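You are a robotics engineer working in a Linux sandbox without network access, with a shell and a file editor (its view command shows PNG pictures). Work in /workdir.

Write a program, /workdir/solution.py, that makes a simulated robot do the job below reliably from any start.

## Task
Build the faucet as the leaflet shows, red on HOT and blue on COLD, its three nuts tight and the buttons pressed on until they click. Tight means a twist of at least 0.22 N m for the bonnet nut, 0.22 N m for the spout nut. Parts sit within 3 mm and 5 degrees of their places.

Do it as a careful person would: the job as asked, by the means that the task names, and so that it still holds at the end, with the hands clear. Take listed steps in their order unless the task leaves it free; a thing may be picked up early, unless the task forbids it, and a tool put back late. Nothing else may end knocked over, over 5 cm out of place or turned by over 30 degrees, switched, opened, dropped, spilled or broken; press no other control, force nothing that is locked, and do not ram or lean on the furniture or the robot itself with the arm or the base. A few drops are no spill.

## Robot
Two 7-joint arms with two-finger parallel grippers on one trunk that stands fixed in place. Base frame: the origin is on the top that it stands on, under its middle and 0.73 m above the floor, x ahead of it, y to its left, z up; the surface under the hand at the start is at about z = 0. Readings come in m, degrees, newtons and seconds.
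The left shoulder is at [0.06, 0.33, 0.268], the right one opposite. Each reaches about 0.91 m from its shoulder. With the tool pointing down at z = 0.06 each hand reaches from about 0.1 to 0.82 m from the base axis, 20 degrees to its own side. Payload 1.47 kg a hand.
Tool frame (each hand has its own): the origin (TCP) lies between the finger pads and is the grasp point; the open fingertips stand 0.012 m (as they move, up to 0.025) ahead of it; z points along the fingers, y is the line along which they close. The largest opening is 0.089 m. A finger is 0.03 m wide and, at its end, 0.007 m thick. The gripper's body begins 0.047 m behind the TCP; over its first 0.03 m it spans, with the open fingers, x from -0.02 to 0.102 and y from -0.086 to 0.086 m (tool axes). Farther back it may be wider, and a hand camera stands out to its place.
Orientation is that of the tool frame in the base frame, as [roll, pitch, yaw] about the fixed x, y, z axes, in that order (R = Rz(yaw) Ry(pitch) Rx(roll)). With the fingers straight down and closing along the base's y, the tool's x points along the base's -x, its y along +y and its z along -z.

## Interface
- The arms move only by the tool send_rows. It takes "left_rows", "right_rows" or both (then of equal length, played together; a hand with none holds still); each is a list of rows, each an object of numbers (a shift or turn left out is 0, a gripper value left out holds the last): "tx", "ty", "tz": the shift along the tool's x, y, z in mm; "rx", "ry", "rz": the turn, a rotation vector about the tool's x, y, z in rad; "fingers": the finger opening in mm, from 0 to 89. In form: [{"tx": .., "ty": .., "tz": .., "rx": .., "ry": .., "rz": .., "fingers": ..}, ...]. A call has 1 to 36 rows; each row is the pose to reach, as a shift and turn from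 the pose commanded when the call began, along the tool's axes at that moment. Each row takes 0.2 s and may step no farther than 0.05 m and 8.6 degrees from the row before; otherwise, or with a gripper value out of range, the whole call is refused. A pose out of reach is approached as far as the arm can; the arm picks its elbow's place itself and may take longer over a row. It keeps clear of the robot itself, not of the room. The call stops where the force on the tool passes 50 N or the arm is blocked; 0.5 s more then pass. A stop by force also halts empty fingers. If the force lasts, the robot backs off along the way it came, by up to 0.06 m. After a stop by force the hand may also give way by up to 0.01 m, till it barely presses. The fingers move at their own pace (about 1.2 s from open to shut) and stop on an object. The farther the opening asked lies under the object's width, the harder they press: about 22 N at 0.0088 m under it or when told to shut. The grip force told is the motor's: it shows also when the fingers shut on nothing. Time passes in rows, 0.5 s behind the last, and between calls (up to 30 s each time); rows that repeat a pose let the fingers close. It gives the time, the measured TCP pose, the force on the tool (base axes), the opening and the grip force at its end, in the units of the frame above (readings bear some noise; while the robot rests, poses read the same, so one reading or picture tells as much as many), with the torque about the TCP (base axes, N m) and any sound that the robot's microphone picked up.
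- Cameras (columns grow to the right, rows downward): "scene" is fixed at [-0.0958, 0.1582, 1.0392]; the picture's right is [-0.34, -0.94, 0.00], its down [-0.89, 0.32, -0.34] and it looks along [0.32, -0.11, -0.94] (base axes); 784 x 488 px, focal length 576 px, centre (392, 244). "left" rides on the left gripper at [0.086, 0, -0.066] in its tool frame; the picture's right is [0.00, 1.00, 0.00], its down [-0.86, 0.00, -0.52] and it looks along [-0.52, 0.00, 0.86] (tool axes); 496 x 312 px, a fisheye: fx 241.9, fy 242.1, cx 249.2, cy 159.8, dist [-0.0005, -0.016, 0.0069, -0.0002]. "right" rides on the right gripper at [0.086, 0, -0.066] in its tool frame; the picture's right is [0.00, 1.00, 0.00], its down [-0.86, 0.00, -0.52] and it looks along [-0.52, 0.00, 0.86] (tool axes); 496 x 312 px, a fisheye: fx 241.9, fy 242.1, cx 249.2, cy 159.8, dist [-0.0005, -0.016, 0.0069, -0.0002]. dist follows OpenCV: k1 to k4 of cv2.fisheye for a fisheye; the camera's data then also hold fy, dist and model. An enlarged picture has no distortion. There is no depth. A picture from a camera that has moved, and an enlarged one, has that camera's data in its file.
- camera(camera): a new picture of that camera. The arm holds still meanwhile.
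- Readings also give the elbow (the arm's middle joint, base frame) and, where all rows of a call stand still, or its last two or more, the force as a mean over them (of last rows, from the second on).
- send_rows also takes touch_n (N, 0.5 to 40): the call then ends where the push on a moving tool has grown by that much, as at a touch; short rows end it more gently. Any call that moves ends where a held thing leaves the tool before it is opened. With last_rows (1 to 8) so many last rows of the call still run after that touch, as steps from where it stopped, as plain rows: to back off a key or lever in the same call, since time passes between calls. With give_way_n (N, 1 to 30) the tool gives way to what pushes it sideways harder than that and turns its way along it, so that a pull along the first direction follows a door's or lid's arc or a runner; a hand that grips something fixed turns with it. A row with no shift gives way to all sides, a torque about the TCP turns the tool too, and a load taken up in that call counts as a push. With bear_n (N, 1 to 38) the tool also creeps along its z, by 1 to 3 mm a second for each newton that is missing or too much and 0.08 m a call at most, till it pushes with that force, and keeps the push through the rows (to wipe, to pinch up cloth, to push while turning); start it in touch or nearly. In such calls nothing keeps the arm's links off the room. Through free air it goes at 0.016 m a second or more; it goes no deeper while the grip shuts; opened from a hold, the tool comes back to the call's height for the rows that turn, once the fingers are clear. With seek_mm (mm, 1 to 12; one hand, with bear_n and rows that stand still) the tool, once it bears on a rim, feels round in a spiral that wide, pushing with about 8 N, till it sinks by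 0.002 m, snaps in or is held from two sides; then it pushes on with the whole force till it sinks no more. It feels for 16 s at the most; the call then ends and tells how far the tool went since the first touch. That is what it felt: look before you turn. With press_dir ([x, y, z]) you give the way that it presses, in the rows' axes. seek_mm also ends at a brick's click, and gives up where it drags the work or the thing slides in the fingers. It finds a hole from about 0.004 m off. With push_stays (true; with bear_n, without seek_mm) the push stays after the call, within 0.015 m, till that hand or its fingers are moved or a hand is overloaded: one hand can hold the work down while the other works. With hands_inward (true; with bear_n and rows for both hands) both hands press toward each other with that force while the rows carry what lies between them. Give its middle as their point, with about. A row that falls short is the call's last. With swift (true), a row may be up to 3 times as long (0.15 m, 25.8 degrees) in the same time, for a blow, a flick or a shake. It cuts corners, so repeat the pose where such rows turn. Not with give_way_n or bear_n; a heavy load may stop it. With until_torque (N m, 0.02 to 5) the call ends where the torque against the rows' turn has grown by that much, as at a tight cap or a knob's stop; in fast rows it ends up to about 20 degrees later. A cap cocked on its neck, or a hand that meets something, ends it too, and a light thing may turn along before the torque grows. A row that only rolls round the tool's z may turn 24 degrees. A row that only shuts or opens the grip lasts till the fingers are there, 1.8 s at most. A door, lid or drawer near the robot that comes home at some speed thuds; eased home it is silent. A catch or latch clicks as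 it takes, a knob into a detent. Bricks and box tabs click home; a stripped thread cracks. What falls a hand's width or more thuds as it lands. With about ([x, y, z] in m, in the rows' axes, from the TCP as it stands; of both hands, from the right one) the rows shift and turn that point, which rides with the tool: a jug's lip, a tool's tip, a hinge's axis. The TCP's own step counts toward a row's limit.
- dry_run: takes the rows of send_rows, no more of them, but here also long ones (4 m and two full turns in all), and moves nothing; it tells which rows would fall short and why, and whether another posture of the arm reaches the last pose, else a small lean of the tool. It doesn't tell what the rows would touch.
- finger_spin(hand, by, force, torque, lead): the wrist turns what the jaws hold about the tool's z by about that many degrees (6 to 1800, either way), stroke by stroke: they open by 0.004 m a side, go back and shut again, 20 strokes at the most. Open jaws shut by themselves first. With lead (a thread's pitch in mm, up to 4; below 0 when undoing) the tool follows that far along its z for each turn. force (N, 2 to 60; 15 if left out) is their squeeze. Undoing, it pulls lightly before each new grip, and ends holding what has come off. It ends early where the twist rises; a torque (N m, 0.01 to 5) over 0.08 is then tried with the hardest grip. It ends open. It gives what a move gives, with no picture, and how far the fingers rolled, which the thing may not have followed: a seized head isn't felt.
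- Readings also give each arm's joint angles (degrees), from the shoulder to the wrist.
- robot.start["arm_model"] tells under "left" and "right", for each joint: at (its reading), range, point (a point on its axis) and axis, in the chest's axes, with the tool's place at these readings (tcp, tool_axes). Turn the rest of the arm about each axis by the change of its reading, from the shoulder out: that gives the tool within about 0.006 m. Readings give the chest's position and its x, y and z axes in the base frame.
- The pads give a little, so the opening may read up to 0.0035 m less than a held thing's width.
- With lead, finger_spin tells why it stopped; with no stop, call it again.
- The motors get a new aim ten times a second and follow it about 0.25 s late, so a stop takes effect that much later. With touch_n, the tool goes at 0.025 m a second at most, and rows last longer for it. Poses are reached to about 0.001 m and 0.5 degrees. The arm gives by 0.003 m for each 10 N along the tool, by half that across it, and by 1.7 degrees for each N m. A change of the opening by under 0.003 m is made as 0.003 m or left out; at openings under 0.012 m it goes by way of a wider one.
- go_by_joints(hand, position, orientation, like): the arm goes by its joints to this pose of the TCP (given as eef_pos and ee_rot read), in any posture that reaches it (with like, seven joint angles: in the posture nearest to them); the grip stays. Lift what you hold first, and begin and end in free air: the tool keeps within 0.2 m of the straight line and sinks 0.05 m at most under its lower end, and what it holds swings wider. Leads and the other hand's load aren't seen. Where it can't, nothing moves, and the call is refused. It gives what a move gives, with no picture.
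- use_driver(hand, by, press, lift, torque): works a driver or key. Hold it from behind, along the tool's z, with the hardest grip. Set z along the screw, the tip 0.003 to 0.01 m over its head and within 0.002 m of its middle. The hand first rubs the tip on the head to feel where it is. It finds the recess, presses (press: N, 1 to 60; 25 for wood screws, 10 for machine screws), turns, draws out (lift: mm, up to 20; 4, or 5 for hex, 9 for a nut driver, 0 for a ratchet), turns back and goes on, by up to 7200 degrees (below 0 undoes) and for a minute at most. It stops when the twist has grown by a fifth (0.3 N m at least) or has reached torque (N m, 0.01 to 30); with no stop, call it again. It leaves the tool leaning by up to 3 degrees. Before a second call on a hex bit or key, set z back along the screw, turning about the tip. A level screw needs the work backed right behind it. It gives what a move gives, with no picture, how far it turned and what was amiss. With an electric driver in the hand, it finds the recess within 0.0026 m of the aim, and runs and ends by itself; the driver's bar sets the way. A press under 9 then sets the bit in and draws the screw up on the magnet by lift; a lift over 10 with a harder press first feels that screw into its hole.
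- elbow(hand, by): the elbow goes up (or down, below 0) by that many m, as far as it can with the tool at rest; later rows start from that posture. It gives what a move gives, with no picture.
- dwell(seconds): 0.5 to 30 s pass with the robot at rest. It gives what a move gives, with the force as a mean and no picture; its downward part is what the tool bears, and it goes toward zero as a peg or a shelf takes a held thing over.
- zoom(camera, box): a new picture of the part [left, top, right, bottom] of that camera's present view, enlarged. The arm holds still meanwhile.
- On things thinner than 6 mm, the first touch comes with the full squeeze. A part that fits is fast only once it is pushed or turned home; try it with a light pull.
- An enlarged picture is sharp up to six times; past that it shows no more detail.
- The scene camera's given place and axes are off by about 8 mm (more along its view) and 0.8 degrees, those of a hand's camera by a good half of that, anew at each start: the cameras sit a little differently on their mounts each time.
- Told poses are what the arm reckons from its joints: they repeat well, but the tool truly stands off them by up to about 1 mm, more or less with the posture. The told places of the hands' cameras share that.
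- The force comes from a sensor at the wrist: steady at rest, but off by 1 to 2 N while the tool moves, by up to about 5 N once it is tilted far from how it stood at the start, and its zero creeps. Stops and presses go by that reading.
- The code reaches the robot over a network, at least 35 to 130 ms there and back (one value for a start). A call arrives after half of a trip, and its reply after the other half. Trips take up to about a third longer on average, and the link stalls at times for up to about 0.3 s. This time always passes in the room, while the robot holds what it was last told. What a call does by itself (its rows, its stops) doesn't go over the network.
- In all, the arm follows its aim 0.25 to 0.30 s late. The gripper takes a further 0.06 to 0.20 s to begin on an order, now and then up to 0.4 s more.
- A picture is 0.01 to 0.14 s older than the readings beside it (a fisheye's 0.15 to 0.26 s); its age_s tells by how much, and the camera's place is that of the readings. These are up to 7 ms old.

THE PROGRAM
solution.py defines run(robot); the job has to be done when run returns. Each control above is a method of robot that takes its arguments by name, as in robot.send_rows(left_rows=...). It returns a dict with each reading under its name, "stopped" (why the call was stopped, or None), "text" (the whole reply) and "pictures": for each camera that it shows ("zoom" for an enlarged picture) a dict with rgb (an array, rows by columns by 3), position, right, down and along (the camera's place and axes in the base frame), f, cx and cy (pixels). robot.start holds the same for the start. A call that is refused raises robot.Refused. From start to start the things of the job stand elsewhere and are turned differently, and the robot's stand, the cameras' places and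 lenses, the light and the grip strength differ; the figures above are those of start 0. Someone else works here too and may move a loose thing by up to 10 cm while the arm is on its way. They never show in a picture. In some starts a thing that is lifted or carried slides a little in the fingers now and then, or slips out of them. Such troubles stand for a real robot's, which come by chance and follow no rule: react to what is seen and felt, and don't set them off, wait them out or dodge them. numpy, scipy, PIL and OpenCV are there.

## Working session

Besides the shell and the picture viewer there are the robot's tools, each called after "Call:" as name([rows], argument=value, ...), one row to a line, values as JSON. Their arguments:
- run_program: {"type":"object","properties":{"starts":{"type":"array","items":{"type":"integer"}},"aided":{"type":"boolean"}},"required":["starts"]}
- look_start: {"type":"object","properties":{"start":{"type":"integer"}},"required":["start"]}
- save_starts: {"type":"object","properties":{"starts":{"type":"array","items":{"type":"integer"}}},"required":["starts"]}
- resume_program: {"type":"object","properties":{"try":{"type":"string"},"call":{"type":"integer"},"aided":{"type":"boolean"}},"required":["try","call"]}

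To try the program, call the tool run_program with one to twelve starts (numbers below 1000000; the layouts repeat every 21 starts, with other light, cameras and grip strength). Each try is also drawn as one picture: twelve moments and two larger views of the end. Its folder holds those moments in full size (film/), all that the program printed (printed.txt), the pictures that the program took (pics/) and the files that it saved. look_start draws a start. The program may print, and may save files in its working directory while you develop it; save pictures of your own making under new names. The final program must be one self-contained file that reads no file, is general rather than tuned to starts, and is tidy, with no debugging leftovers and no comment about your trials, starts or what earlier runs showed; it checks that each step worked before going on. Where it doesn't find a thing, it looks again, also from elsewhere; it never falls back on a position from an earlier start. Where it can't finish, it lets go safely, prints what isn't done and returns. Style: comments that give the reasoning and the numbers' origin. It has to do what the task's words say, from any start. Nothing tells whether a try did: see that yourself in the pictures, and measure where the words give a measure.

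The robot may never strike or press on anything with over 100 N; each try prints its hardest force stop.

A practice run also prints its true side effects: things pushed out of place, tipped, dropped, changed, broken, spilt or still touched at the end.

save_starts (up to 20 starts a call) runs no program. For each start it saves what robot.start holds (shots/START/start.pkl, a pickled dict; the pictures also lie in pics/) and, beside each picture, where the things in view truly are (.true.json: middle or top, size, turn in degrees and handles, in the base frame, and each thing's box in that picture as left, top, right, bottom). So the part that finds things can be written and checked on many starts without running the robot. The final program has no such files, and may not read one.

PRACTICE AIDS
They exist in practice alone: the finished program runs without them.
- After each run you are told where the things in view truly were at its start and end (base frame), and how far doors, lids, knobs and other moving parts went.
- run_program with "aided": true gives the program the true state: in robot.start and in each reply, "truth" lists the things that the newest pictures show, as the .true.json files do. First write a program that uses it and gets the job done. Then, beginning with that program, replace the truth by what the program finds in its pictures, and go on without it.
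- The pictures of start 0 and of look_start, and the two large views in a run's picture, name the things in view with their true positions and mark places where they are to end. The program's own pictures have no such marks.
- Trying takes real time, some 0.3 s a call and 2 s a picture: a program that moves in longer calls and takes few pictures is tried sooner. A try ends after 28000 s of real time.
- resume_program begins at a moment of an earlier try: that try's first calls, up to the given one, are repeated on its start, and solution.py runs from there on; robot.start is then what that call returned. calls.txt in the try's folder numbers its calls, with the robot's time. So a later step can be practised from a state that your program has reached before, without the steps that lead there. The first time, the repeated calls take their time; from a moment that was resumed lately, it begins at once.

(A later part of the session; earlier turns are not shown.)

```bash
cd /workdir && cat src/00_head.py src/10_vision.py src/20_kit.py
```

```text
"""Builds the two-handle faucet in the order of its leaflet.

Lengths are in mm and angles in degrees, unless a name or comment says otherwise.
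"""
from collections import namedtuple
from functools import lru_cache
from itertools import compress, product

import cv2
import numpy as np
from scipy import ndimage
from scipy.linalg import block_diag
from scipy.optimize import least_squares
from scipy.spatial.transform import Rotation

UP = np.array([0.0, 0.0, 1.0])


class Trouble(Exception):
    """A step did not work out; the text says what was seen or felt."""


def unit(v):
    return v / np.linalg.norm(v, axis=-1, keepdims=True)


def wrap(angle, period=360.0):
    return (angle + period / 2) % period - period / 2


def heading(angle):
    a = np.radians(angle)
    return np.stack([np.cos(a), np.sin(a), 0 * a], -1)


def bearing(v):
    return np.degrees(np.arctan2(v[..., 1], v[..., 0]))


def flat(v):
    """Horizontal length of a vector."""
    return np.hypot(v[..., 0], v[..., 1])


def at_height(point, z):
    return np.array([point[0], point[1], z], float)


def turn(rotvec):
    return cv2.Rodrigues(np.array(rotvec, float))[0]


def yawed(angle):
    return turn(np.radians(angle) * UP)


def angle_between(a, b):
    return np.degrees(np.arccos(np.clip(a @ b, -1, 1)))


def frame_around(axis):
    """Columns: two directions across the axis, then the axis."""
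    first = unit(np.cross([0.0, 1.0, 0.0] if abs(axis[1]) < 0.9 else [1.0, 0.0, 0.0], axis))
    return np.column_stack([first, np.cross(axis, first), axis])


# ---------------------------------------------------------------- pictures and outline fits

WOOD = np.array([160.0, 125.0, 83.0])  # the table's usual colour, by which each camera is balanced


class View:
    """An enlarged (distortion-free) picture, corrected for its camera's mount and colour cast."""

    def __init__(self, picture, mount, gains):
        u, _, vt = np.linalg.svd([picture["right"], picture["down"], picture["along"]])
        self.told = u @ vt, 1000 * np.array(picture["position"])
        self.rgb = picture["rgb"]
        self.f = picture["f"]
        self.centre = np.array([picture["cx"], picture["cy"]]) - 0.5  # as an array index
        self.fields = {}
        self.correct(mount, gains)

    def correct(self, mount, gains):
        self.axes, self.eye = mounted(self.told, mount)
        self.gains = gains

    def project(self, points):
        q = (points - self.eye) @ self.axes.T
        return q[..., :2] / np.maximum(q[..., 2:], 1.0) * self.f + self.centre

    def ray(self, pixel):
        return unit(np.append((pixel - self.centre) / self.f, 1.0) @ self.axes)

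    def px_per_mm(self, point):
        return self.f / max((point - self.eye) @ self.axes[2], 1.0)

    def inside(self, pixels, border=2):
        size = np.array(self.rgb.shape[1::-1])
        return np.all((pixels >= border) & (pixels < size - 1 - border), axis=-1)

    def trace(self, points, tangents):
        """Pixels of outline points, and the outline's normal at each."""
        pixels = self.project(points)
        along = unit(self.project(points + 0.1 * tangents) - pixels + 1e-12)
        return pixels, np.stack([along[..., 1], -along[..., 0]], -1)

    def colours(self, points):
        pixels = self.project(points)
        return sample(self.rgb, pixels)[self.inside(pixels)] if len(points) else np.zeros((0, 3))

    def share(self, colour, points):
        """The share of the points that show this colour. The limits lie about halfway from the
        wood's colour to each paint's."""
        raw = self.colours(points)
        r, g, b = (raw * self.gains).T
        glare = raw[:, 0] > 240  # red saturates first, so that brass turns pale yellow
        grey = (g > 0.72 * r) & (g < 1.15 * r) & (b > 0.6 * r) & (b < 1.15 * g)
        match = {"red": (g < 0.6 * r) & (b > 0.45 * g) & (b < 1.3 * g), "blue": (b > r) & (g > 0.75 * r) & (b > g),
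                 "black": grey & (r < 85), "white": grey & (r > 100) & (b > 0.66 * r), "chrome": grey,
                 "brass": (b < np.where(glare, 0.85, 0.57) * g) & (g > 0.66 * r) & (g < 1.15 * r)}[colour]
        return match.sum() / max(len(points), 1)

    def fine_edges(self):
        if "fine" not in self.fields:
            gx, gy = gradients(self.rgb, 1.1)
            self.fields["fine"] = gx, gy, edge_field(gx, gy, 0.015)
        return self.fields["fine"]

    def coarse_edges(self, point, cell):
        """The edge field in cells of about that many mm at the point, and its scale."""
        scale = min(1.0, 2.0 ** (round(-2 * np.log2(cell * self.px_per_mm(point))) / 2))
        if scale not in self.fields:
            small = cv2.resize(self.rgb, None, fx=scale, fy=scale, interpolation=cv2.INTER_AREA)
            self.fields[scale] = edge_field(*gradients(small, 0.8), 0.04)
        return self.fields[scale], scale

    def busy(self, point, radius, cell):
        """Whether there are clear edges near the point, which bare wood does not have."""
        field, scale = self.coarse_edges(point, cell)
        half = int(radius * self.px_per_mm(point) * scale)
        left, top = np.maximum(self.project(point) * scale - half, 0).astype(int)
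        return np.sum(flat(field[top:top + 2 * half, left:left + 2 * half]) > 0.6) > 25

    def news(self, before):
        """The pixels that show something that an earlier view from about the same place did not."""
        size = self.rgb.shape[1::-1]
        corners = np.float32([[0, 0], [1, 0], [1, 1], [0, 1]]) * size
        rays = np.array([self.ray(corner) for corner in corners])
        on_table = self.eye - rays * self.eye[2] / rays[:, 2:]
        warp = cv2.getPerspectiveTransform(np.float32(before.project(on_table)), np.float32(corners))
        old = cv2.warpPerspective(before.rgb, warp, size, borderMode=cv2.BORDER_REPLICATE)
        new, old = (cv2.GaussianBlur(np.log(np.float32(rgb) + 20), (0, 0), 1.0) for rgb in (self.rgb, old))
        # The arms' shadows differ, but they are wide and soft, and dim all colours alike.
        shade = cv2.medianBlur(np.uint8(np.clip(128 + 100 * (new - old).mean(2), 0, 255)), 81)
        new -= (shade[..., None] - 128.0) / 100
        near = np.ones((7, 7))  # the two views may be 3 px apart
        differs = np.maximum(new - cv2.dilate(old, near), cv2.erode(old, near) - new).max(2) > 0.15
        # Where a thing was taken away, the picture differs too, but has no clear edges.
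        edges = flat(edge_field(*gradients(self.rgb, 1.0), 0.08)) > 0.3
        return np.uint8(differs) & cv2.dilate(np.uint8(edges), near)


def mounted(told, mount):
    """Camera axes and place; mount is a shift and a rotation vector in the camera's axes."""
    axes, eye = told
    return turn(mount[3:]).T @ axes, eye + mount[:3] @ axes


def sample(image, pixels):
    grid = np.float32(pixels).reshape(-1, pixels.shape[-2], 2)
    values = cv2.remap(image, grid, None, cv2.INTER_LINEAR, borderMode=cv2.BORDER_REPLICATE)
    return values.reshape(pixels.shape[:-1] + image.shape[2:])


def gradients(rgb, blur):
    """Gradients of log colour, so that an edge counts alike in shade and in glare."""
    image = cv2.GaussianBlur(np.log(np.float32(rgb) + 20), (0, 0), blur)
    return cv2.Sobel(image, -1, 1, 0) / 8, cv2.Sobel(image, -1, 0, 1) / 8


def edge_field(gx, gy, floor):
    """Cosine and sine of twice the edge direction, fading out below the floor's contrast.

    Summed along an outline this gives near 1 for true edges and near 0 for clutter, whichever
    side is brighter. That matters for chrome, whose look changes with every viewpoint."""
    xx, yy, xy = (gx * gx).sum(-1), (gy * gy).sum(-1), (gx * gy).sum(-1)
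    return np.stack([xx - yy, 2 * xy], -1) / (xx + yy + floor ** 2)[..., None]


def doubled(normals):
    x, y = normals[..., 0], normals[..., 1]
    return np.stack([x * x - y * y, 2 * x * y], -1)


class Shape:
    """A turned piece: its half section as (radius, height over the foot), and the corners of
    that section that show as sharp rims."""

    GRID = 10  # cells per mm of the section's raster
    SIGHT = np.r_[np.arange(0.5, 4, 0.3), np.arange(4, 70, 1.0)]  # steps along a line of sight

    def __init__(self, section, rims=()):
        section = np.array(section, float)
        self.radius, self.height = section.max(0)
        self.bottom = section[:, 1].min()
        cells = np.int32((section - [0, self.bottom]) * self.GRID)
        self.solid = np.zeros(cells.max(0)[::-1] + 1, np.uint8)
        cv2.fillPoly(self.solid, [cells], 1)
        self.rims, self.tangents = np.zeros((2, 0, 3))
        for radius, z in section[list(rims)]:
            angles = np.linspace(0, 360, int(np.clip(5 * radius, 32, 80)), endpoint=False)
            self.rims = np.vstack([self.rims, radius * heading(angles) + z * UP])
            self.tangents = np.vstack([self.tangents, heading(angles + 90)])
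        stretches = list(zip(section, np.roll(section, -1, 0)))
        # The section runs over the top outward, so a falling upright stretch is an outer wall.
        self.walls = [(a[0], b[1], a[1]) for a, b in stretches if a[0] == b[0] and a[1] - b[1] > 3.5]
        around = heading(np.arange(0, 360, 20.0))
        self.skin = np.vstack([radius * around + z * UP for a, b in stretches
                               if np.hypot(*(b - a)) > 2.5 for radius, z in [(a + b) / 2] if radius])

    def silhouettes(self, eye):
        """Points along the outer walls where the line of sight grazes them."""
        lines = [np.zeros((0, 3))]
        for radius, low, high in self.walls:
            if flat(eye) > 1.5 * radius:
                heights = np.linspace(low + 1, high - 1, int(np.clip((high - low) * 0.8, 3, 50)))
                for side in (-1, 1):
                    angle = bearing(eye) + side * np.degrees(np.arccos(radius / flat(eye)))
                    lines.append((radius + 0.01) * heading(angle) + heights[:, None] * UP)
        return np.vstack(lines)

    def shows(self, points, eye):
        """Which points the piece itself does not hide from the eye."""
        sight = points[:, None] + self.SIGHT[:, None] * unit(eye - points)[:, None]
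        cells = [(sight[..., 2] - self.bottom) * self.GRID, flat(sight) * self.GRID + 1.5]
        return ~ndimage.map_coordinates(self.solid, cells, order=0).any(1)


class Model:
    """A rigid thing: turned pieces, each as (shape, foot, axis), and straight edges (from, to).
    If it has an underside, those edges show from below instead."""

    def __init__(self, *pieces, edges=(), underside=()):
        def sampled(lines):
            return [(points, 0 * points + unit(b - a)) for a, b in np.array(lines, float).reshape(-1, 2, 3)
                    for points in [np.linspace(a, b, int(np.linalg.norm(b - a) / 2.5))]]

        self.pieces = [(shape, np.array(foot, float), frame_around(unit(np.array(axis, float))))
                       for shape, foot, axis in pieces]
        self.edges, self.underside = sampled(edges), sampled(underside or edges)

    @classmethod
    def turned(cls, section, rims):
        return cls((Shape(section, rims), (0, 0, 0), UP))

    def hub(self):
        """Its first piece, which is round about its axis."""
        return Model((self.pieces[0][0], (0, 0, 0), UP))

    def in_sight(self, foot, frame, eye):
        for shape, place, axes in self.pieces:
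            place, axes = foot + frame @ place, frame @ axes
            yield shape, place, axes, (eye - place) @ axes

    def outline(self, foot, frame, eye):
        """Points and tangents of the edges that show from the eye."""
        edges = self.edges if (eye - foot) @ frame[:, 2] > 0 else self.underside
        lines = [(foot + points @ frame.T, tangents @ frame.T) for points, tangents in edges]
        for shape, place, axes, own_eye in self.in_sight(foot, frame, eye):
            walls = shape.silhouettes(own_eye)
            points, tangents = np.vstack([shape.rims, walls]), np.vstack([shape.tangents, 0 * walls + UP])
            seen = shape.shows(points, own_eye)
            lines.append((place + points[seen] @ axes.T, tangents[seen] @ axes.T))
        return [np.vstack(column) for column in zip(*lines)]

    def surface(self, foot, frame, eye):
        """Points on the faces that show from the eye."""
        return np.vstack([place + shape.skin[shape.shows(shape.skin, own_eye)] @ axes.T
                          for shape, place, axes, own_eye in self.in_sight(foot, frame, eye)])


# foot is a model's origin, and the columns of frame are its axes. A score near 1 means that the
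# picture has an edge all along the outline; chance gives less than 0.3.
Fit = namedtuple("Fit", "score foot frame")
LEVEL = np.eye(3)
ON_ITS_PLANE, ANYWHERE = np.diag([20.0, 20.0, 0.3]), np.diag([20.0, 20.0, 20.0])


def by_score(fit):
    return fit.score


def best_shift(view, points, tangents, reach, cell):
    """The shift in pixels, up to reach mm, that lays an outline best on the edges, and its score."""
    middle = points.mean(0)
    field, scale = view.coarse_edges(middle, cell)
    pixels, normals = view.trace(points, tangents)
    span = int(min(reach * view.px_per_mm(middle) * scale, 300)) + 1
    near = view.inside(pixels, -span / scale)
    if not near.any():
        return np.zeros(2), 0.0
    cells = np.round((pixels[near] + 0.5) * scale - 0.5).astype(int)
    corner, size = cells.min(0), np.ptp(cells, axis=0) + 1
    kernel = np.zeros((size[1], size[0], 2), np.float32)
    np.add.at(kernel, tuple((cells - corner).T[::-1]), doubled(normals[near]))
    patch = cv2.warpAffine(field, np.column_stack([np.eye(2), span - corner]), (size + 2 * span).tolist())
    _, total, _, place = cv2.minMaxLoc(cv2.matchTemplate(patch, kernel, cv2.TM_CCORR))
    return (np.array(place) - span) / scale, total / len(points)


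def shift_onto(view, points, tangents, reach, cell, slack=ON_ITS_PLANE, start=0.0):
    """best_shift as a move in space: of all moves that look the same, the one the slack favours."""
    middle = points.mean(0)
    shift, score = best_shift(view, points, tangents, reach, cell)
    ray, stiffness = view.ray(view.project(middle) + shift), np.linalg.inv(slack)
    along, offset = ray @ stiffness, (view.eye - middle + start) @ stiffness
    return view.eye - middle - ray * (offset @ along) / (along @ along), score


def nearest_edges(gx, gy, pixels, normals, window):
    """Offsets along the normals to the strongest nearby edges, and whether there are any."""
    offsets = np.arange(-window, window + 0.1, 0.5)
    line = pixels[:, None] + offsets[:, None] * normals[:, None]
    nx, ny = normals[:, None, :1], normals[:, None, 1:]
    strength = np.linalg.norm(sample(gx, line) * nx + sample(gy, line) * ny, axis=-1)
    peak = np.zeros(strength.shape, bool)
    peak[:, 1:-1] = (strength[:, 1:-1] > strength[:, :-2]) & (strength[:, 1:-1] >= strength[:, 2:])
    merit = peak * np.minimum(strength, 0.05) * np.exp(-(offsets / window) ** 2)
    best = np.clip(merit.argmax(1), 1, len(offsets) - 2)
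    before, top, after = (strength[np.arange(len(best)), best + k] for k in (-1, 0, 1))
    vertex = 0.25 * (before - after) / np.minimum(before - 2 * top + after, -1e-9)
    return offsets[best] + np.clip(vertex, -0.25, 0.25), merit.max(1) > 0.008


def fit_outline(views, model, foot, frame=LEVEL, reach=8.0, slack=ON_ITS_PLANE, turns=(), hidden=None):
    """Fits a model to one or two views, starting within reach of the given foot.

    The rows of slack are how far the foot may be off in three directions; turns are the axes about
    which the thing may be turned; hidden tells which points something else covers from an eye."""
    def visible(view):
        points, tangents = model.outline(foot, frame, view.eye)
        keep = view.inside(view.project(points), -10) & ~(hidden(points, view.eye) if hidden else np.False_)
        return points[keep], tangents[keep], len(points)

    expected, freedom = foot, slack
    for view in views:
        start = foot
        for span in (reach, min(reach, 2.0)):
            points, tangents, _ = visible(view)
            if len(points) < 10:
                return Fit(0.0, foot, frame)
            foot = foot + shift_onto(view, points, tangents, span, 0.4, freedom, foot - start)[0]
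        # One view leaves the distance open, and the next one settles it.
        freedom = frame_around(unit(points.mean(0) - view.eye)).T * [[0.5], [0.5], [20]]
    # Edge errors hang together along a rim, so each point counts as good to only 1.5 px.
    prior = 1.5 * block_diag(np.linalg.inv(slack).T, np.eye(len(turns)) / 20)
    for window in (0.7, 0.55, 0.4, 0.3, 0.25):
        middle, terms, scores = points.mean(0), [], []
        for view in views:
            points, tangents, whole = visible(view)
            if len(points) < 10:
                return Fit(0.0, foot, frame)
            pixels, normals = view.trace(points, tangents)
            width = np.clip(round(window * view.px_per_mm(middle)), 2, 20)
            gx, gy, field = view.fine_edges()
            offsets, found = nearest_edges(gx, gy, pixels, normals, width)
            motions = list(np.eye(3)) + [np.radians(np.cross(axis, points - middle)) for axis in turns]
            slopes = [((view.project(points + 0.1 * m) - pixels) * normals).sum(1) * 10 for m in motions]
            terms.append([np.column_stack(slopes), offsets, found & view.inside(pixels), 0 * offsets + 0.35 * width])
            agreement = (sample(field, pixels) * doubled(normals)).sum(1) @ view.inside(pixels)
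            # A few points at the picture's border can match by chance, so they count as half the outline.
            scores.append(agreement / max(len(points), whole / 2))
        jacobian, offsets, found, spread = map(np.concatenate, zip(*terms))
        pull = prior.T @ prior @ np.r_[expected - foot, np.zeros(len(turns))]
        step = np.zeros(len(prior))
        for _ in range(4):
            weight = found / (1 + ((offsets - jacobian @ step) / spread) ** 2)
            step = np.linalg.solve(jacobian.T * weight @ jacobian + prior.T @ prior,
                                   jacobian.T @ (weight * offsets) + pull)
        tip = turn(np.radians(step[3:] @ np.reshape(turns, (-1, 3))))
        foot, frame = middle + tip @ (foot - middle) + step[:3], tip @ frame
    return Fit(float(np.mean(scores)), foot, frame)


def try_stances(view, model, stances, spot, reach, cell):
    """A model's best match around a spot in each stance: a frame, and the foot's place over the spot."""
    fits = []
    for frame, offset in stances:
        move, score = shift_onto(view, *model.outline(spot + offset, frame, view.eye), reach, cell)
        fits.append(Fit(score, spot + offset + move, frame))
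    return fits


def scan(views, model, stances, spots, reach, cell=0.8):
    """The best match of any stance, for each spot and view."""
    matches = []
    frame, offset = stances[0]
    middles = spots + np.median(model.outline(offset, frame, 1000 * UP)[0][:, 2]) * UP
    for view in views:
        near = view.inside(view.project(middles), -reach * view.px_per_mm(middles[0]) / 2)
        matches += [(max(try_stances(view, model, stances, spot, reach, cell), key=by_score), view)
                    for spot, middle in zip(spots[near], middles[near]) if view.busy(middle, reach + 10, cell)]
    return matches


def distinct(matches, apart, count):
    """The best matches that lie apart from one another."""
    kept = []
    for match in sorted(matches, key=lambda match: -match[0].score):
        if len(kept) < count and all(flat(match[0].foot - other[0].foot) > apart for other in kept):
            kept.append(match)
    return kept


def support(views, model, fit, reach):
    """A fit's score over all the views, each of which may show but a part of the thing."""
    shares, scores = [], []
    for view in views:
        points, tangents = model.outline(fit.foot, fit.frame, view.eye)
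        seen = view.inside(view.project(points))
        if seen.sum() > 25:
            shares.append(seen.mean())
            scores.append(best_shift(view, points[seen], tangents[seen], reach, 0.8)[1])
    return np.dot(shares, scores) / max(sum(shares), 1.0)


def grid(xs, ys, spacing):
    """Spots on the table that cover those ranges."""
    x, y = np.meshgrid(*[np.arange(low, high + spacing / 2, spacing) for low, high in (xs, ys)])
    return np.column_stack([x.ravel(), y.ravel(), 0 * x.ravel()])


# ---------------------------------------------------------------- the kit

# All sections were measured by fitting circles to enlarged pictures from several sides. The posts'
# heights count from their tops.
SIDE_POST = Shape([(10.25, -20), (10.25, -1.45), (11.55, 0), (13.75, 0), (15, -1.4), (15, -20)], (1, 2, 3, 4))
CENTRE_POST = Shape([(6.72, -20), (6.72, -1.65), (8.2, 0), (12.5, 0), (14.05, -1.8), (14.05, -20)], (1, 2, 3, 4))
POST_SPACING = 102.0
POST_TOP = {1: 109.2, 0: 125.0, -1: 109.2}  # left, centre and right
POST = {side: Model((SIDE_POST if side else CENTRE_POST, (0, 0, 0), UP)) for side in POST_TOP}
BODY = Model(*[(SIDE_POST if side else CENTRE_POST, (0, side * POST_SPACING, top - POST_TOP[0]), UP)
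               for side, top in POST_TOP.items()])


def rectangle(x, y, z, corner=0):
    """Its four sides, each stopping short of a rounded corner."""
    return [((corner - x, side * y, z), (x - corner, side * y, z)) for side in (-1, 1)] \
        + [((side * x, corner - y, z), (side * x, y - corner, z)) for side in (-1, 1)]


PLATE_HOLE, PLATE_END_HOLE = (Shape([(r + 1.2, 10.2), (r, 11.4), (r, 13.2), (r + 0.8, 14), (26, 14), (25, 10.2)], range(4))
                              for r in (14.6, 15.5))
PLATE = Model((PLATE_HOLE, (0, 0, 0), UP), *[(PLATE_END_HOLE, (x, 0, 0), UP) for x in (-POST_SPACING, POST_SPACING)],
              edges=rectangle(129, 27, 13, 13), underside=rectangle(128.5, 26.5, 0.5, 13) + rectangle(121, 18.8, 0))

SPOUT_HUB = Shape([(15.9, 0), (14.5, 1.4), (14.5, 30.2), (15.2, 31), (18.6, 31), (19.4, 29.8), (19.4, 0)], range(7))
SPOUT_RISE = 0.385  # of its tube, which points at a spot 16 mm up the hub's axis
# The tube is 9 in radius, but mirrors the table from 6.5 outward, where its clearest edges are.
SPOUT = Model((SPOUT_HUB, (0, 0, 0), UP), *[(Shape([(0, end), (r, end), (r, end - 62), (0, end - 62)]), (0, 0, 16),
                                             (1, 0, SPOUT_RISE)) for r in (6.5, 9) for end in (88, 150)])

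HANDLE_HUB = Shape([(6.2, 0), (4.6, 1.5), (4.6, 15.4), (4.9, 16), (9.3, 16), (10.5, 14.4), (10.5, 1), (9.8, 0)],
                   (0, 1, 3, 4, 5, 7))
HANDLE_ARM = Shape([(0, 28), (3.3, 28), (4.8, 26.5), (4.8, 22.5), (3.6, 20), (3.6, 12), (0, 12)], (1,))
HANDLE = Model((HANDLE_HUB, (0, 0, 0), UP), *[(HANDLE_ARM, (0, 0, 9), heading(a)) for a in (0.0, 90.0, 180.0, 270.0)])

DIVERTER = Model.turned([(0, 34), (5.2, 34), (6.2, 32.9), (6.2, 27.3), (6.2, 26.1), (6.2, 7.2), (6.2, 6), (6.2, 1.6),
                         (4.6, 0), (0, 0)], range(1, 9))
SEAL = Model.turned([(5.3, 0), (4.4, 1), (4.4, 13.4), (4.8, 14), (8.7, 14), (9.5, 12.8), (9.5, 1.6), (8.1, 0)],
                    (0, 3, 4, 5, 6, 7))
RING = Model.turned([(15.6, 0), (14.35, 1.2), (14.35, 7.2), (15.1, 8), (19.3, 8), (20, 7.2), (20, 0)], range(7))
CARTRIDGE = Model.turned([(0, 64), (3.3, 64), (4, 62.5), (4, 31), (6.6, 31), (7.5, 30), (7.5, 25.5), (12.3, 25.5),
                          (13, 24.7), (13, 22), (9.7, 22), (9.7, 1.6), (8.1, 0), (0, 0)], (1, 4, 5, 7, 8, 9, 11, 12))
BONNET_NUT = Model.turned([(16.5, 0), (15.2, 1.3), (15.2, 13), (8.1, 13), (8.1, 17), (18.4, 17), (19, 16), (19, 0)],
                          (0, 1, 3, 4, 6, 7))
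SHROUD = Model.turned([(21.8, 0), (20.3, 1.5), (20.3, 46), (5.2, 46), (5.2, 50), (14, 48.6), (22.3, 45.8), (24, 43),
                       (24, 0)], (0, 1, 4, 6, 8))
SPOUT_NUT = Model.turned([(15.7, 0), (14.3, 1.4), (14.3, 16), (0, 16), (0, 22), (10, 21.5), (16.9, 20.3), (18.3, 18.4),
                          (18.3, 0)], (0, 1, 6, 7, 8))
BUTTON = Model.turned([(5.8, 0), (4.6, 1.2), (4.6, 8), (0, 8), (0, 12), (7, 12), (8.5, 9.8), (8.5, 0)], (0, 1, 5, 6, 7))

# The leaflet stands behind the faucet and leans back by 28 degrees.
LEAFLET_WIDTH, LEAFLET_TOP = 430.0, 270.0
LEAFLET_RISE = np.array([np.tan(np.radians(28)), 0.0, 1.0])  # per mm of height


def leaflet_model(ends, sides, height):
    """The leaflet's foot line between two values of y, and its rising edges at those of sides."""
    return Model(edges=[[(0, y, 0) for y in ends]] + [[(0, y, 0), (0, y, 0) + height * LEAFLET_RISE] for y in sides])


# hull: upright cylinders (x, z, radius, height) that contain the part
# period: the turn after which it looks the same, or 0 if it is round
# tips: how far over its foot the fingertips stay, clear of what it goes into
# share: how much of its length a hand covers that passes it on to the other hand
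# widths: between the jaws, at its top and at its foot
# entry, stop, seat: the foot's height where it meets what it goes on, where the hand can lower it
#     no further, and where it ends up; all found by touch
Kind = namedtuple("Kind", "model colour hull period tips share widths entry stop seat")
KINDS = {
    "plate": Kind(PLATE, "chrome", [(x, 0, 28, 14) for x in np.linspace(-104, 104, 9)], 180,
                  5, 6, (54, 54), 125, 63, 63),
    "diverter": Kind(DIVERTER, "white", [(0, 0, 6.5, 34)], 0, 22, 14, (12.4, 12.4), 125, 103, 99),
    "seal": Kind(SEAL, "black", [(0, 0, 9.5, 14)], 0, 7, 6, (19, 19), 109.2, 102.2, 73),
    "ring": Kind(RING, "white", [(0, 0, 20, 8)], 0, 1.5, 6.5, (40, 40), 133, 77, 77),
    "cartridge": Kind(CARTRIDGE, None, [(0, 0, 9.7, 22), (0, 22, 13, 4), (0, 26, 4, 38)], 0,
                      38, 19, (8.5, 19.4), 109.2, 87, 87),
    "bonnet nut": Kind(BONNET_NUT, "brass", [(0, 0, 19.5, 17)], 0, 3, 13, (38.5, 38.5), 151, 108, 101.3),
    "spout": Kind(SPOUT, "chrome", [(0, 0, 19.5, 31), (175, 45, 12, 40)]
                  + [(x, 2 + SPOUT_RISE * x, 12, 26) for x in range(30, 171, 14)], 360, 29, 0, (18, 18), 133, 85, 85),
    "shroud": Kind(SHROUD, "chrome", [(0, 0, 24, 50)], 0, 20, 26, (48, 48), 151, 77, 77),
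    "spout nut": Kind(SPOUT_NUT, "chrome", [(0, 0, 19, 22)], 0, 8, 14, (37.5, 37.5), 133, 124, 117),
    "handle": Kind(HANDLE, "chrome", [(0, 0, 28, 16)], 90, 2.5, 13, (42, 42), 151, 127, 127),
    "button": Kind(BUTTON, None, [(0, 0, 8.5, 12)], 0, 3, 5, (17, 17), 151, 143.5, 143.5),
}
TOP, FOOT = 0, 1  # the ends of a part


class Part:
    def __init__(self, kind_name, post="centre"):
        self.kind_name, self.kind, self.post = kind_name, KINDS[kind_name], post
        self.name = kind_name if post == "centre" else post + " " + kind_name
        self.colour = self.kind.colour or {"hot": "red", "cold": "blue"}[post]
        self.radius = max(radius for _, _, radius, _ in self.kind.hull)
        self.height = max(z + height for x, z, _, height in self.kind.hull if abs(x) < 1)
        around = heading(np.arange(0, 360, 30.0))
        self.hull = np.vstack([[x, 0, z + rise] + radius * around  # points in its own axes
                               for x, z, radius, height in self.kind.hull for rise in (0, height)])
        self.centre = (self.hull.min(0) + self.hull.max(0)) / 2
        self.extent = np.linalg.norm(self.hull - self.centre, axis=1).max()
        self.foot = None  # the middle of its underside; None while it is held or missing
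        self.frame = LEVEL
        self.last_place = None
        self.failed_yaws = []  # of the grasps that did not get it
        self.on_post = self.done = False

    def lose(self, near):
        self.foot, self.last_place, self.on_post = None, near, False

    @property
    def axis(self):
        return self.frame[:, 2]

    @property
    def middle(self):
        return self.foot + self.frame @ self.centre

    @property
    def yaw(self):
        return bearing(self.frame[:, 0])

    @property
    def top(self):
        return max(top for _, _, top, *_ in self.prisms())

    def stance(self, frame):
        """The frame, and the foot's place when the part rests like that with its middle over a spot."""
        return frame, at_height(-frame @ self.centre, -(self.hull @ frame[2]).min())

    def stances(self):
        """The ways in which it may come to rest after a fall, so finely that its outline is within
        2.5 mm of one. The spout tips onto its nozzle by up to 14 degrees, or lies on its side."""
        tips = {"plate": [(0, 0), (180, 0)], "spout": [(0, 0), (0, 7), (0, 14), (96, 0), (-96, 0)],
                "handle": [(0, 0), (20, 0), (14, 14), (160, 0), (113, 113), (180, 0)]}
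        stances = []
        for tip in tips.get(self.kind_name, [(tilt, 0) for tilt in range(0, 181, 15)]):
            tipped = turn(np.radians([*tip, 0]))
            sweep = self.extent * (1 if self.kind.period else flat(tipped[:, 2]))
            period = 360 if flat(tipped[:, 2]) > 0.1 else self.kind.period
            stances += [self.stance(yawed(yaw) @ tipped)
                        for yaw in np.linspace(0, period, int(np.radians(period) * sweep / 5) + 1, endpoint=False)]
        return stances

    def prisms(self):
        prisms = []
        for x, z, radius, height in self.kind.hull:
            middle = self.foot + self.frame @ [x, 0, z + height / 2]
            top = middle[2] + height / 2 * abs(self.axis[2]) + radius * flat(self.axis)
            prisms.append(prism(middle, top, radius, bearing(self.axis), height * flat(self.axis)))
        return prisms


def parts_in_order():
    """The leaflet's steps 2 to 8; the body of step 1 already stands on its stand."""
    def pair(kind_name):
        return [Part(kind_name, "hot"), Part(kind_name, "cold")]

    return [Part("plate"), Part("diverter"), *pair("seal"), *pair("cartridge"), Part("ring"), *pair("bonnet nut"),
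            Part("spout"), *pair("shroud"), Part("spout nut"), *pair("handle"), *pair("button")]
```

```bash
cd /workdir && cat src/30_room.py src/35_holds.py src/40_arm.py
```

```text
# ---------------------------------------------------------------- the hand and the room around it

DOWNWARD = np.diag([1.0, -1.0, -1.0])


class Pose(namedtuple("Pose", "tcp yaw lean roll", defaults=(0.0, 0.0))):
    """A tool pose, counted from straight down: yaw is the bearing of the camera's side, lean
    raises that side and roll tips the line of the jaws."""

    @classmethod
    def of(cls, tcp, axes):
        _, _, z, w = Rotation.from_matrix(DOWNWARD @ axes).as_quat()
        yaw = wrap(-2 * np.degrees(np.arctan2(z, w)))
        roll, lean, _ = Rotation.from_matrix(DOWNWARD @ yawed(-yaw) @ axes).as_rotvec(degrees=True)
        return cls(tcp, yaw, lean, roll)

    @property
    def axes(self):
        return yawed(self.yaw) @ DOWNWARD @ turn(np.radians([self.roll, self.lean, 0]))

    def moved(self, shift):
        return self._replace(tcp=self.tcp + shift)

    def at_height(self, z):
        return self._replace(tcp=at_height(self.tcp, z))

    def back(self, distance):
        return self.moved(-distance * self.axes[:, 2])

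    def hand(self, gap):
        return self.tcp + hand_points(gap) @ self.axes.T


CAMERA_PLACE = np.array([86.0, 0.0, -66.0])
CAMERA_AXES = np.array([[0, 1, 0], [-0.8567, 0, -0.5158], [-0.5158, 0, 0.8567]])


def fingertip(gap):
    """How far the tips stand ahead of the TCP: they swing on 55 mm links, from 12 mm when open."""
    return np.sqrt(55.0 ** 2 - (gap / 2 - 8.9) ** 2) - 30.0


def box_points(xs, ys, zs, spacing):
    """Points on the twelve edges of a box."""
    ticks = [np.linspace(a, b, int(abs(b - a) / spacing) + 2) for a, b in (xs, ys, zs)]
    grid = np.stack(np.meshgrid(*ticks), -1).reshape(-1, 3)
    ends = sum(np.isclose(grid[:, k], t[0]) * 1 + np.isclose(grid[:, k], t[-1]) for k, t in enumerate(ticks))
    return grid[ends >= 2]


def hand_boxes(gap):
    """The gripper as boxes (ranges of x, y and z in tool axes), measured in side views of it."""
    tip, half = fingertip(gap), gap / 2
    finger = np.array([[(-width, width), (half + inner, min(half + outer, 87)), (tip - far, tip - near)]
                       for width, inner, outer, near, far in ((15, 0, 7, 0, 10), (15, 0, 13, 11, 40), (14, 0, 20, 42, 47),
                                                              (14, 0, 28, 52, 58), (8, 33, 52, 59, 85))])
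    palm, drive, camera = [(-27, 27), (-50, 50), (-100, -45)], [(-57, -35), (-20, 20), (-125, -80)], \
        [(72, 107), (-18, 18), (-105, -60)]
    return np.vstack([finger, finger * [[1], [-1], [1]], [palm, drive, camera]])


@lru_cache(maxsize=200)
def hand_points(gap):
    """The outline of the gripper and of the wrist behind it, in tool axes."""
    wrist = [radius * heading(np.arange(0, 360, 20.0)) - depth * UP
             for radius, depth in ((42, 150), (52, 170), (48, 220), (48, 290))]
    return np.vstack([box_points(*box, 9 if box[2].max() > -45 else 18) for box in hand_boxes(gap)] + wrist)


def hand_distances(points, gap):
    """How far points in tool axes lie from the gripper; below zero they are inside it."""
    boxes = hand_boxes(gap)
    beyond = abs(points[..., None, :] - boxes.mean(2)) - np.ptp(boxes, axis=2) / 2
    return (np.linalg.norm(np.maximum(beyond, 0), axis=-1) + np.minimum(beyond.max(-1), 0)).min(-1)


def prism(centre, top, radius=0.0, yaw=0.0, length=0.0, width=0.0):
    """Something that stands on the table: a box in plan, rounded off by the radius."""
    return [centre[0], centre[1], top, radius, *heading(yaw)[:2], length / 2, width / 2]


def plan_distances(points, prisms):
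    x, y, _, radius, cos, sin, along, across = np.transpose(prisms)
    dx, dy = points[..., :1] - x, points[..., 1:2] - y
    u, v = abs(dx * cos + dy * sin) - along, abs(dy * cos - dx * sin) - across
    return np.hypot(np.maximum(u, 0), np.maximum(v, 0)) + np.minimum(np.maximum(u, v), 0) - radius


def clearance(points, prisms):
    """The least distance of the points from the prisms; below zero they are inside one."""
    above = points[..., 2:] - np.transpose(prisms)[2]
    return np.maximum(plan_distances(points, prisms), above).min()


def rise_needed(points, prisms, margin):
    """How far the points must go up to pass over the prisms."""
    over = plan_distances(points, prisms) < margin
    return np.where(over, np.transpose(prisms)[2] + margin - points[..., 2:], -np.inf).max()


# ---------------------------------------------------------------- ways to hold a part

MOST_LEAN = 41  # of a hand on the table or at a post, before its knuckles come down on what lies there


class Hold(namedtuple("Hold", "part foot frame width end spare")):
    """A part's pose in tool axes, the end that the jaws cover, and how far the fingers could draw
    back and still hold it."""

    @classmethod
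    def at(cls, part, axes, point, pad, width, end, spare):
        """From the tool's axes and a point, both in the part's own axes, and that point's place on
        the pads: (aside, back from the tips)."""
        return cls(part, [pad[0], 0, fingertip(width) - pad[1]] - point @ axes, axes.T, width, end, spare)

    @property
    def pitch(self):
        """The angle between the fingers and the part's axis, at the end that they cover."""
        return angle_between(self.frame[:, 2], UP if self.end == FOOT else -UP)

    @property
    def ready(self):
        """Whether the hand can fit the part as it holds it."""
        return self.end == TOP and self.pitch < MOST_LEAN

    def tool(self, foot, frame):
        """The tool's pose with the part in that pose."""
        axes = frame @ self.frame.T
        return Pose.of(foot - axes @ self.foot, axes)

    def hull(self):
        return self.foot + self.part.hull @ self.frame.T

    def approach(self, pose):
        """Back from the tool's pose on the part, until the tips are 8 mm short of it."""
        points = self.hull()
        return pose.back(fingertip(self.width) + 8 - points[abs(points[:, 0]) < 30, 2].min())


def grip_angles(part):
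    """Bearings of the camera's side around the part's axis at which the jaws find it square."""
    return {"plate": (0, 180), "handle": range(0, 360, 45)}.get(part.kind_name, range(0, 360, 15))


def end_hold(part, end, angle, pitch, cover=None):
    """A hold on one end: along the axis at pitch 0, and from the side at 90. The camera then is at
    that end too, out of the other hand's way."""
    kind, sideways = part.kind, abs(pitch) > MOST_LEAN
    width = 56 if part.kind_name == "handle" and angle % 90 == 0 else kind.widths[end]  # on two knobs, not four
    cover = cover or (kind.share if sideways or end == FOOT else part.height - kind.tips)
    if sideways:  # the fingers' edge crosses the axis, and their tips go 10 mm past it
        cover -= 15 * abs(np.cos(np.radians(pitch)))
        pad, spare = (-15, 10), 7.5 if cover > 3.5 else -1
    else:  # a leaning hand takes the part near the low corner of its pads, which reaches deepest
        cover -= 5 * abs(np.sin(np.radians(pitch)))
        pad, spare = (np.clip(-pitch / 2, -8, 8), 0), cover - 3.5
    axes = (DOWNWARD if end == FOOT else LEVEL) @ Pose(None, angle, pitch).axes
    return Hold.at(part, axes, (cover if end == FOOT else part.height - cover) * UP, pad, width, end, spare)


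def tube_hold(part, distance, roll, pitch):
    """The spout swivels in the pads unless they are on its tube within 21 mm of its balance point,
    91 mm from the hub. For fitting, the hand comes from above with its camera over the hub."""
    along = unit(np.array([1.0, 0.0, SPOUT_RISE]))
    axes = turn(np.radians(roll) * along) @ Pose(None, 0, pitch + 21).axes if roll else Pose(None, 180, pitch).axes
    point = np.array([distance, 0, 16 + SPOUT_RISE * distance])
    return Hold.at(part, axes, point, (0, 14), 18, FOOT if roll else TOP, 10)


def table_holds(part):
    """The holds that a hand from above may get on a part as it lies."""
    leans, down = range(-40, 41, 8), -UP @ part.frame
    if part.kind_name == "spout":  # from the side, the hand leaves room for the other one
        holds = [tube_hold(part, 109 if roll else CAMERA_PLACE[0], roll, lean)
                 for roll in (0, -105, -90, 90, 105) for lean in leans]
    else:
        holds = []
        for end, angle in product((TOP, FOOT), grip_angles(part)):
            x, y, z = end_hold(part, end, angle, 0).frame @ down
            plumb = np.degrees(np.arctan2(x, z)) * (z < 0.99)  # the pitch at which the hand is most upright
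            holds += [end_hold(part, end, angle, plumb + lean) for lean in leans if -MOST_LEAN < plumb + lean < 100]
    return [hold for hold in holds
            if abs(hold.frame[1] @ down) < 0.45 and angle_between(hold.frame[2], down) < MOST_LEAN]


def next_holds(hold):
    """The holds with which the other hand can take a part over: on its free end, and with the jaws
    crossed, so that each pair squares what the other cannot."""
    part = hold.part
    if part.kind_name == "spout":
        return [tube_hold(part, 72, 0, lean) for lean in (-16, -24)]
    jaws = bearing(hold.frame[1] * [1, 1 if hold.end == FOOT else -1, 1])
    angles = grip_angles(part) if part.kind_name == "plate" else (round(jaws), round(jaws) + 180)
    return [end_hold(part, TOP if hold.end == FOOT else FOOT, angle, 0) for angle in angles]


# ---------------------------------------------------------------- one arm

# The trunk between the arms: a foot with a bracket at 120 mm, and a mast that leans back from it.
TRUNK = [prism((0, 0), 60, 50), prism((0, 0), 130, 8, 0, 110, 50), prism((-10, 0), 900, 28)]
SHOULDERS = {"left": np.array([60.0, 330.0, 268.0]), "right": np.array([60.0, -330.0, 268.0])}
# Each arm stands on a flange and a column that is as thick as the narrow side of its shoulder.
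COLUMNS = TRUNK + [prism(shoulder, top, radius) for shoulder in SHOULDERS.values()
                   for top, radius in ((12, 64), (900, 54))]


class Arm:
    def __init__(self, robot, name):
        self.robot, self.name = robot, name
        self.side = 1 if name == "left" else -1
        self.shoulder = SHOULDERS[name]
        self.other_shoulder = self.shoulder * [1, -1, 1]
        lens = robot.start["pictures"][name]
        self.lens = lens["f"], np.array([lens["cx"], lens["cy"]]), np.array(lens["rgb"].shape[1::-1])
        self.mount, self.gains = np.zeros(6), np.ones(3)
        self.bias = np.zeros(3)
        self.posts = {}  # the tops of the posts as this arm reckons them, by their side of the stand
        self.hold = None
        self.parked = False
        self.heard = ""
        self.read(robot.start)
        self.aim = self.tcp, self.axes
        self.pose = Pose.of(self.tcp, self.axes)

    def read(self, reply):
        self.reply = reply
        self.heard += reply["text"].partition("heard:")[2].partition("\n")[0]
        self.tcp = 1000 * np.array(reply[self.name + "_eef_pos"]) + self.bias
        self.axes = Rotation.from_euler("xyz", reply[self.name + "_ee_rot"], degrees=True).as_matrix()
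        self.gap = 1000 * reply[self.name + "_finger_gap"]
        self.force = np.array(reply[self.name + "_contact_force"])
        self.joints = np.array(reply[self.name + "_joint angles"])

    def wrist_turn(self, pose):
        """About the last joint's angle: zero with the camera facing away from the shoulder."""
        return wrap(pose.yaw - bearing(pose.tcp - 247 * pose.axes[:, 2] - self.shoulder))

    def strain(self, pose):
        """Below zero where the arm is at ease in the pose, and above zero out of its reach.

        From the arm's model: the wrist joint lies 247 mm behind the TCP and 76 mm aside, and the
        elbow folds it to between 170 and 648 mm from the shoulder."""
        along = pose.axes[:, 2]
        flange = pose.tcp - 247 * along - self.shoulder
        out = heading(bearing(flange))
        span = np.linalg.norm(flange - 76 * unit(out - along * (out @ along)))
        return max(172 - span, span - 635, 190 - flat(flange), abs(self.wrist_turn(pose)) - 162,
                   230 - flat(flange + self.shoulder - self.other_shoulder))

    # ---- moves

    def rows(self, poses):
        tcp, axes = self.aim
        rows = []
        for pose in poses:
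            step = np.r_[(pose.tcp - tcp) @ axes, Rotation.from_matrix(axes.T @ pose.axes).as_rotvec()]
            rows.append(dict(zip(("tx", "ty", "tz", "rx", "ry", "rz"), map(float, step))))
        return rows

    def call(self, control, **arguments):
        try:
            self.read(getattr(self.robot, control)(**arguments))
        except self.robot.Refused as refusal:
            raise Trouble(str(refusal)) from refusal
        self.parked = False

    def send(self, poses, fingers=None, **options):
        """Plays poses as rows; gives the reason if the robot stopped short."""
        for first in range(0, len(poses), 36):
            chunk = poses[first:first + 36]
            rows = self.rows(chunk)
            if fingers is not None:
                rows = [dict(row, fingers=float(np.clip(fingers, 0, 89))) for row in rows]
            self.call("send_rows", **{self.name + "_rows": rows}, **options)
            goal, stopped = chunk[-1], self.reply["stopped"]
            if stopped or options.keys() - {"touch_n"} or np.linalg.norm(goal.tcp - self.tcp) > 4:
                self.resume()
            else:
                # Rows count from the commanded pose, which the readings scatter around by 0.3 mm; a
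                # quarter of each difference keeps the record of it from drifting.
                error = Rotation.from_matrix(goal.axes.T @ self.axes).as_rotvec()
                self.aim, self.pose = (goal.tcp + (self.tcp - goal.tcp) / 4, goal.axes @ turn(error / 4)), goal
            log_reply(self)
            if self.hold and (self.gap < self.hold.width / 3 or "left the tool" in (stopped or "")):
                self.hold.part.lose(self.held_pose()[0])
                log("DROPPED", self.hold.part.name, self.hold.part.last_place, self.pose)
                self.hold = None
                self.robot.dwell(seconds=2)  # for it to come to rest
                raise Trouble("it slipped out of the fingers")
            if stopped:
                return stopped
        return None

    def move(self, poses, **options):
        """As send, for moves that nothing should stop."""
        stopped = self.send(poses, **options)
        if not stopped and 4 < np.linalg.norm(poses[-1].tcp - self.tcp) < 40:  # the elbow may still be on its way
            log("short", poses[-1].tcp - self.tcp, self.joints)
            stopped = self.send(self.between(self.pose, poses[-1]) + poses[-1:], **options)
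        if stopped or np.linalg.norm(poses[-1].tcp - self.tcp) > 4:
            log("short", poses[-1].tcp - self.tcp, self.joints)
            raise Trouble(stopped or "the arm fell short of its goal")

    def resume(self):
        """After a move whose end the robot chose, goes on from where the tool is."""
        self.aim = self.tcp, self.axes
        self.pose = Pose.of(self.tcp, self.axes)

    def command(self, control, **arguments):
        """One of the robot's own manoeuvres."""
        self.call(control, hand=self.name, **arguments)
        self.resume()
        log_reply(self)
        return self.reply["stopped"]

    def between(self, start, end, step=40.0, around=False):
        """Poses from start to end; around swings about the shoulder instead of going straight."""
        a, b = start.tcp - self.shoulder, end.tcp - self.shoulder
        swing = wrap(bearing(b) - bearing(a))
        spin = wrap(end.yaw - start.yaw)
        if around:  # turn the way that keeps the last joint inside its range
            spin += 360 * round((swing + self.wrist_turn(end) - self.wrist_turn(start) - spin) / 360)
        length = np.linalg.norm(b - a)
        if around:
            length = np.hypot(length, np.radians(swing) * max(flat(a), flat(b)) / 2)
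        angles = np.array([spin, end.lean - start.lean, end.roll - start.roll])
        count = int(np.ceil(max(length / step, (abs(spin) + np.hypot(*angles[1:])) / 8 - 0.01, 1)))
        poses = []
        for t in np.arange(1, count + 1) / count:
            tcp = a + t * (b - a)
            if around:
                radius = flat(a) + t * (flat(b) - flat(a))
                tcp = radius * heading(bearing(a) + t * swing) + tcp[2] * UP
            poses.append(Pose(self.shoulder + tcp, *(start[1:] + t * angles)))
        return poses

    def line(self, end, step=25.0, **options):
        """Goes straight to a pose, and comes to rest there."""
        self.move(self.between(self.pose, end, step) + [end], **options)

    def feel(self, end, force, step=4.0, **options):
        """Goes straight towards a pose; tells whether something pushed back with that force first."""
        return bool(self.send(self.between(self.pose, end, step), touch_n=force, **options))

    def fingers(self, opening):
        self.send([self.pose] * 2, fingers=opening)

    def held_pose(self):
        return self.tcp + self.axes @ self.hold.foot, self.axes @ self.hold.frame

    def body(self, pose):
        """Points of the hand, and of what it holds."""
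        points = pose.hand(self.gap)
        return np.vstack([points, pose.tcp + self.hold.hull() @ pose.axes.T]) if self.hold else points

    def hides(self, points, eye):
        """Which points the hand covers from an eye; its pads give by 3 mm."""
        sight = points[:, None] + np.arange(2, 50, 2.5)[:, None] * unit(eye - points)[:, None]
        return (hand_distances((sight - self.tcp) @ self.axes, self.gap + 3) < 0).any(1)

    def gate(self, pose):
        """The nearest pose from which the hand may turn freely, with a clear way to it."""
        for distance in range(0, 241, 30):
            options = []
            for angle in range(-120, 121, 20):
                gate = pose.moved(distance * heading(angle))
                room = plan_distances(gate.tcp, COLUMNS).min()
                if room > 135 and self.strain(Pose(gate.tcp, bearing(gate.tcp - self.shoulder), 0)) < 0:
                    leg = self.between(pose, gate, 20)
                    if max(map(self.strain, leg)) <= max(self.strain(pose), 0):
                        options.append((min(clearance(self.body(p), COLUMNS) for p in leg), angle))
            if options and max(options)[0] >= min(clearance(self.body(pose), COLUMNS), 12) - 1:
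                return pose.moved(distance * heading(max(options)[1])) if distance else pose
        return pose

    def route(self, goal, obstacles, margin=20.0, floor=0.0):
        """Across to the goal over everything by the margin, and never under the floor. The way
        rises late and sinks early, so that a part that slips has but a short way to fall."""
        start = self.pose
        low = max(min(start.tcp[2], goal.tcp[2]), floor)
        first, last = start.at_height(max(low, start.tcp[2])), goal.at_height(max(low, goal.tcp[2]))
        step = 30 if self.hold else 40
        if flat(last.tcp - first.tcp) < 30 and abs(wrap(last.yaw - first.yaw)) < 10:
            plan = [first] + self.between(first, last, step)
        else:
            stops = [first, self.gate(first), self.gate(last), last]
            plan = [first] + [p for a, b, around in zip(stops, stops[1:], (False, True, False)) if a is not b
                              for p in self.between(a.at_height(0), b.at_height(0), step, around)]
        needed = [max(rise_needed(self.body(p.at_height(0)), obstacles, margin), low) for p in plan]
        needed = ndimage.maximum_filter1d(needed, 3, mode="nearest")  # so that the steps between are clear too
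        needed[0], needed[-1] = max(needed[0], start.tcp[2]), max(needed[-1], goal.tcp[2])
        heights = np.minimum(np.maximum.accumulate(needed), np.maximum.accumulate(needed[::-1])[::-1])
        if not self.hold:
            heights = np.maximum(heights, np.linspace(heights[0], heights[-1], len(plan)))
        stops = [start] + [p.at_height(z) for p, z in zip(plan, heights)] + [goal]
        return [p for a, b in zip(stops, stops[1:]) if a[1:] != b[1:] or np.linalg.norm(a.tcp - b.tcp) > 0.5
                for p in self.between(a, b, step + 8)] + [goal]

    def can_follow(self, poses):
        keep = np.unique(np.linspace(0, len(poses) - 1, min(len(poses), 36)).round().astype(int))
        reply = self.robot.dry_run(**{self.name + "_rows": self.rows([poses[k] for k in keep])})
        log(*(["dry ok"] if "every row is in reach" in reply["text"] else ["dry", reply["text"][:400], self.joints, [poses[k] for k in keep[::4]], poses[-1]]))
        return "every row is in reach" in reply["text"]

    # ---- pictures

    def camera(self):
        return mounted((CAMERA_AXES @ self.axes.T, self.tcp + self.axes @ CAMERA_PLACE), self.mount)

    def zoom(self, point, radius):
        """An enlarged picture of the ball of that radius around a point."""
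        focal, centre, size = self.lens
        axes, eye = self.camera()
        q = axes @ (point - eye)
        # The fisheye is equidistant to within a pixel or two.
        middle = centre + focal * np.arctan2(flat(q), q[2]) * q[:2] / max(flat(q), 1e-6)
        half = max(focal * np.arctan(radius / np.linalg.norm(q)), 36)  # smaller boxes gain nothing
        middle = np.clip(middle, 20, size - 20)
        return self.picture(np.r_[np.maximum(middle - half, 0), np.minimum(middle + half, size)])

    def picture(self, box):
        reply = self.robot.zoom(camera=self.name, box=[int(v) for v in box])
        view = View(reply["pictures"]["zoom"], self.mount, self.gains)
        # The told TCP and the told camera differ by a millimetre or so that changes with the
        # posture. The jaws keep their place in the picture, so the camera is the reference.
        change = view.told[1] - self.axes @ CAMERA_PLACE - self.tcp
        self.bias, self.tcp = self.bias + change, self.tcp + change
        self.aim, self.pose = (self.aim[0] + change, self.aim[1]), self.pose.moved(change)
        return view
```

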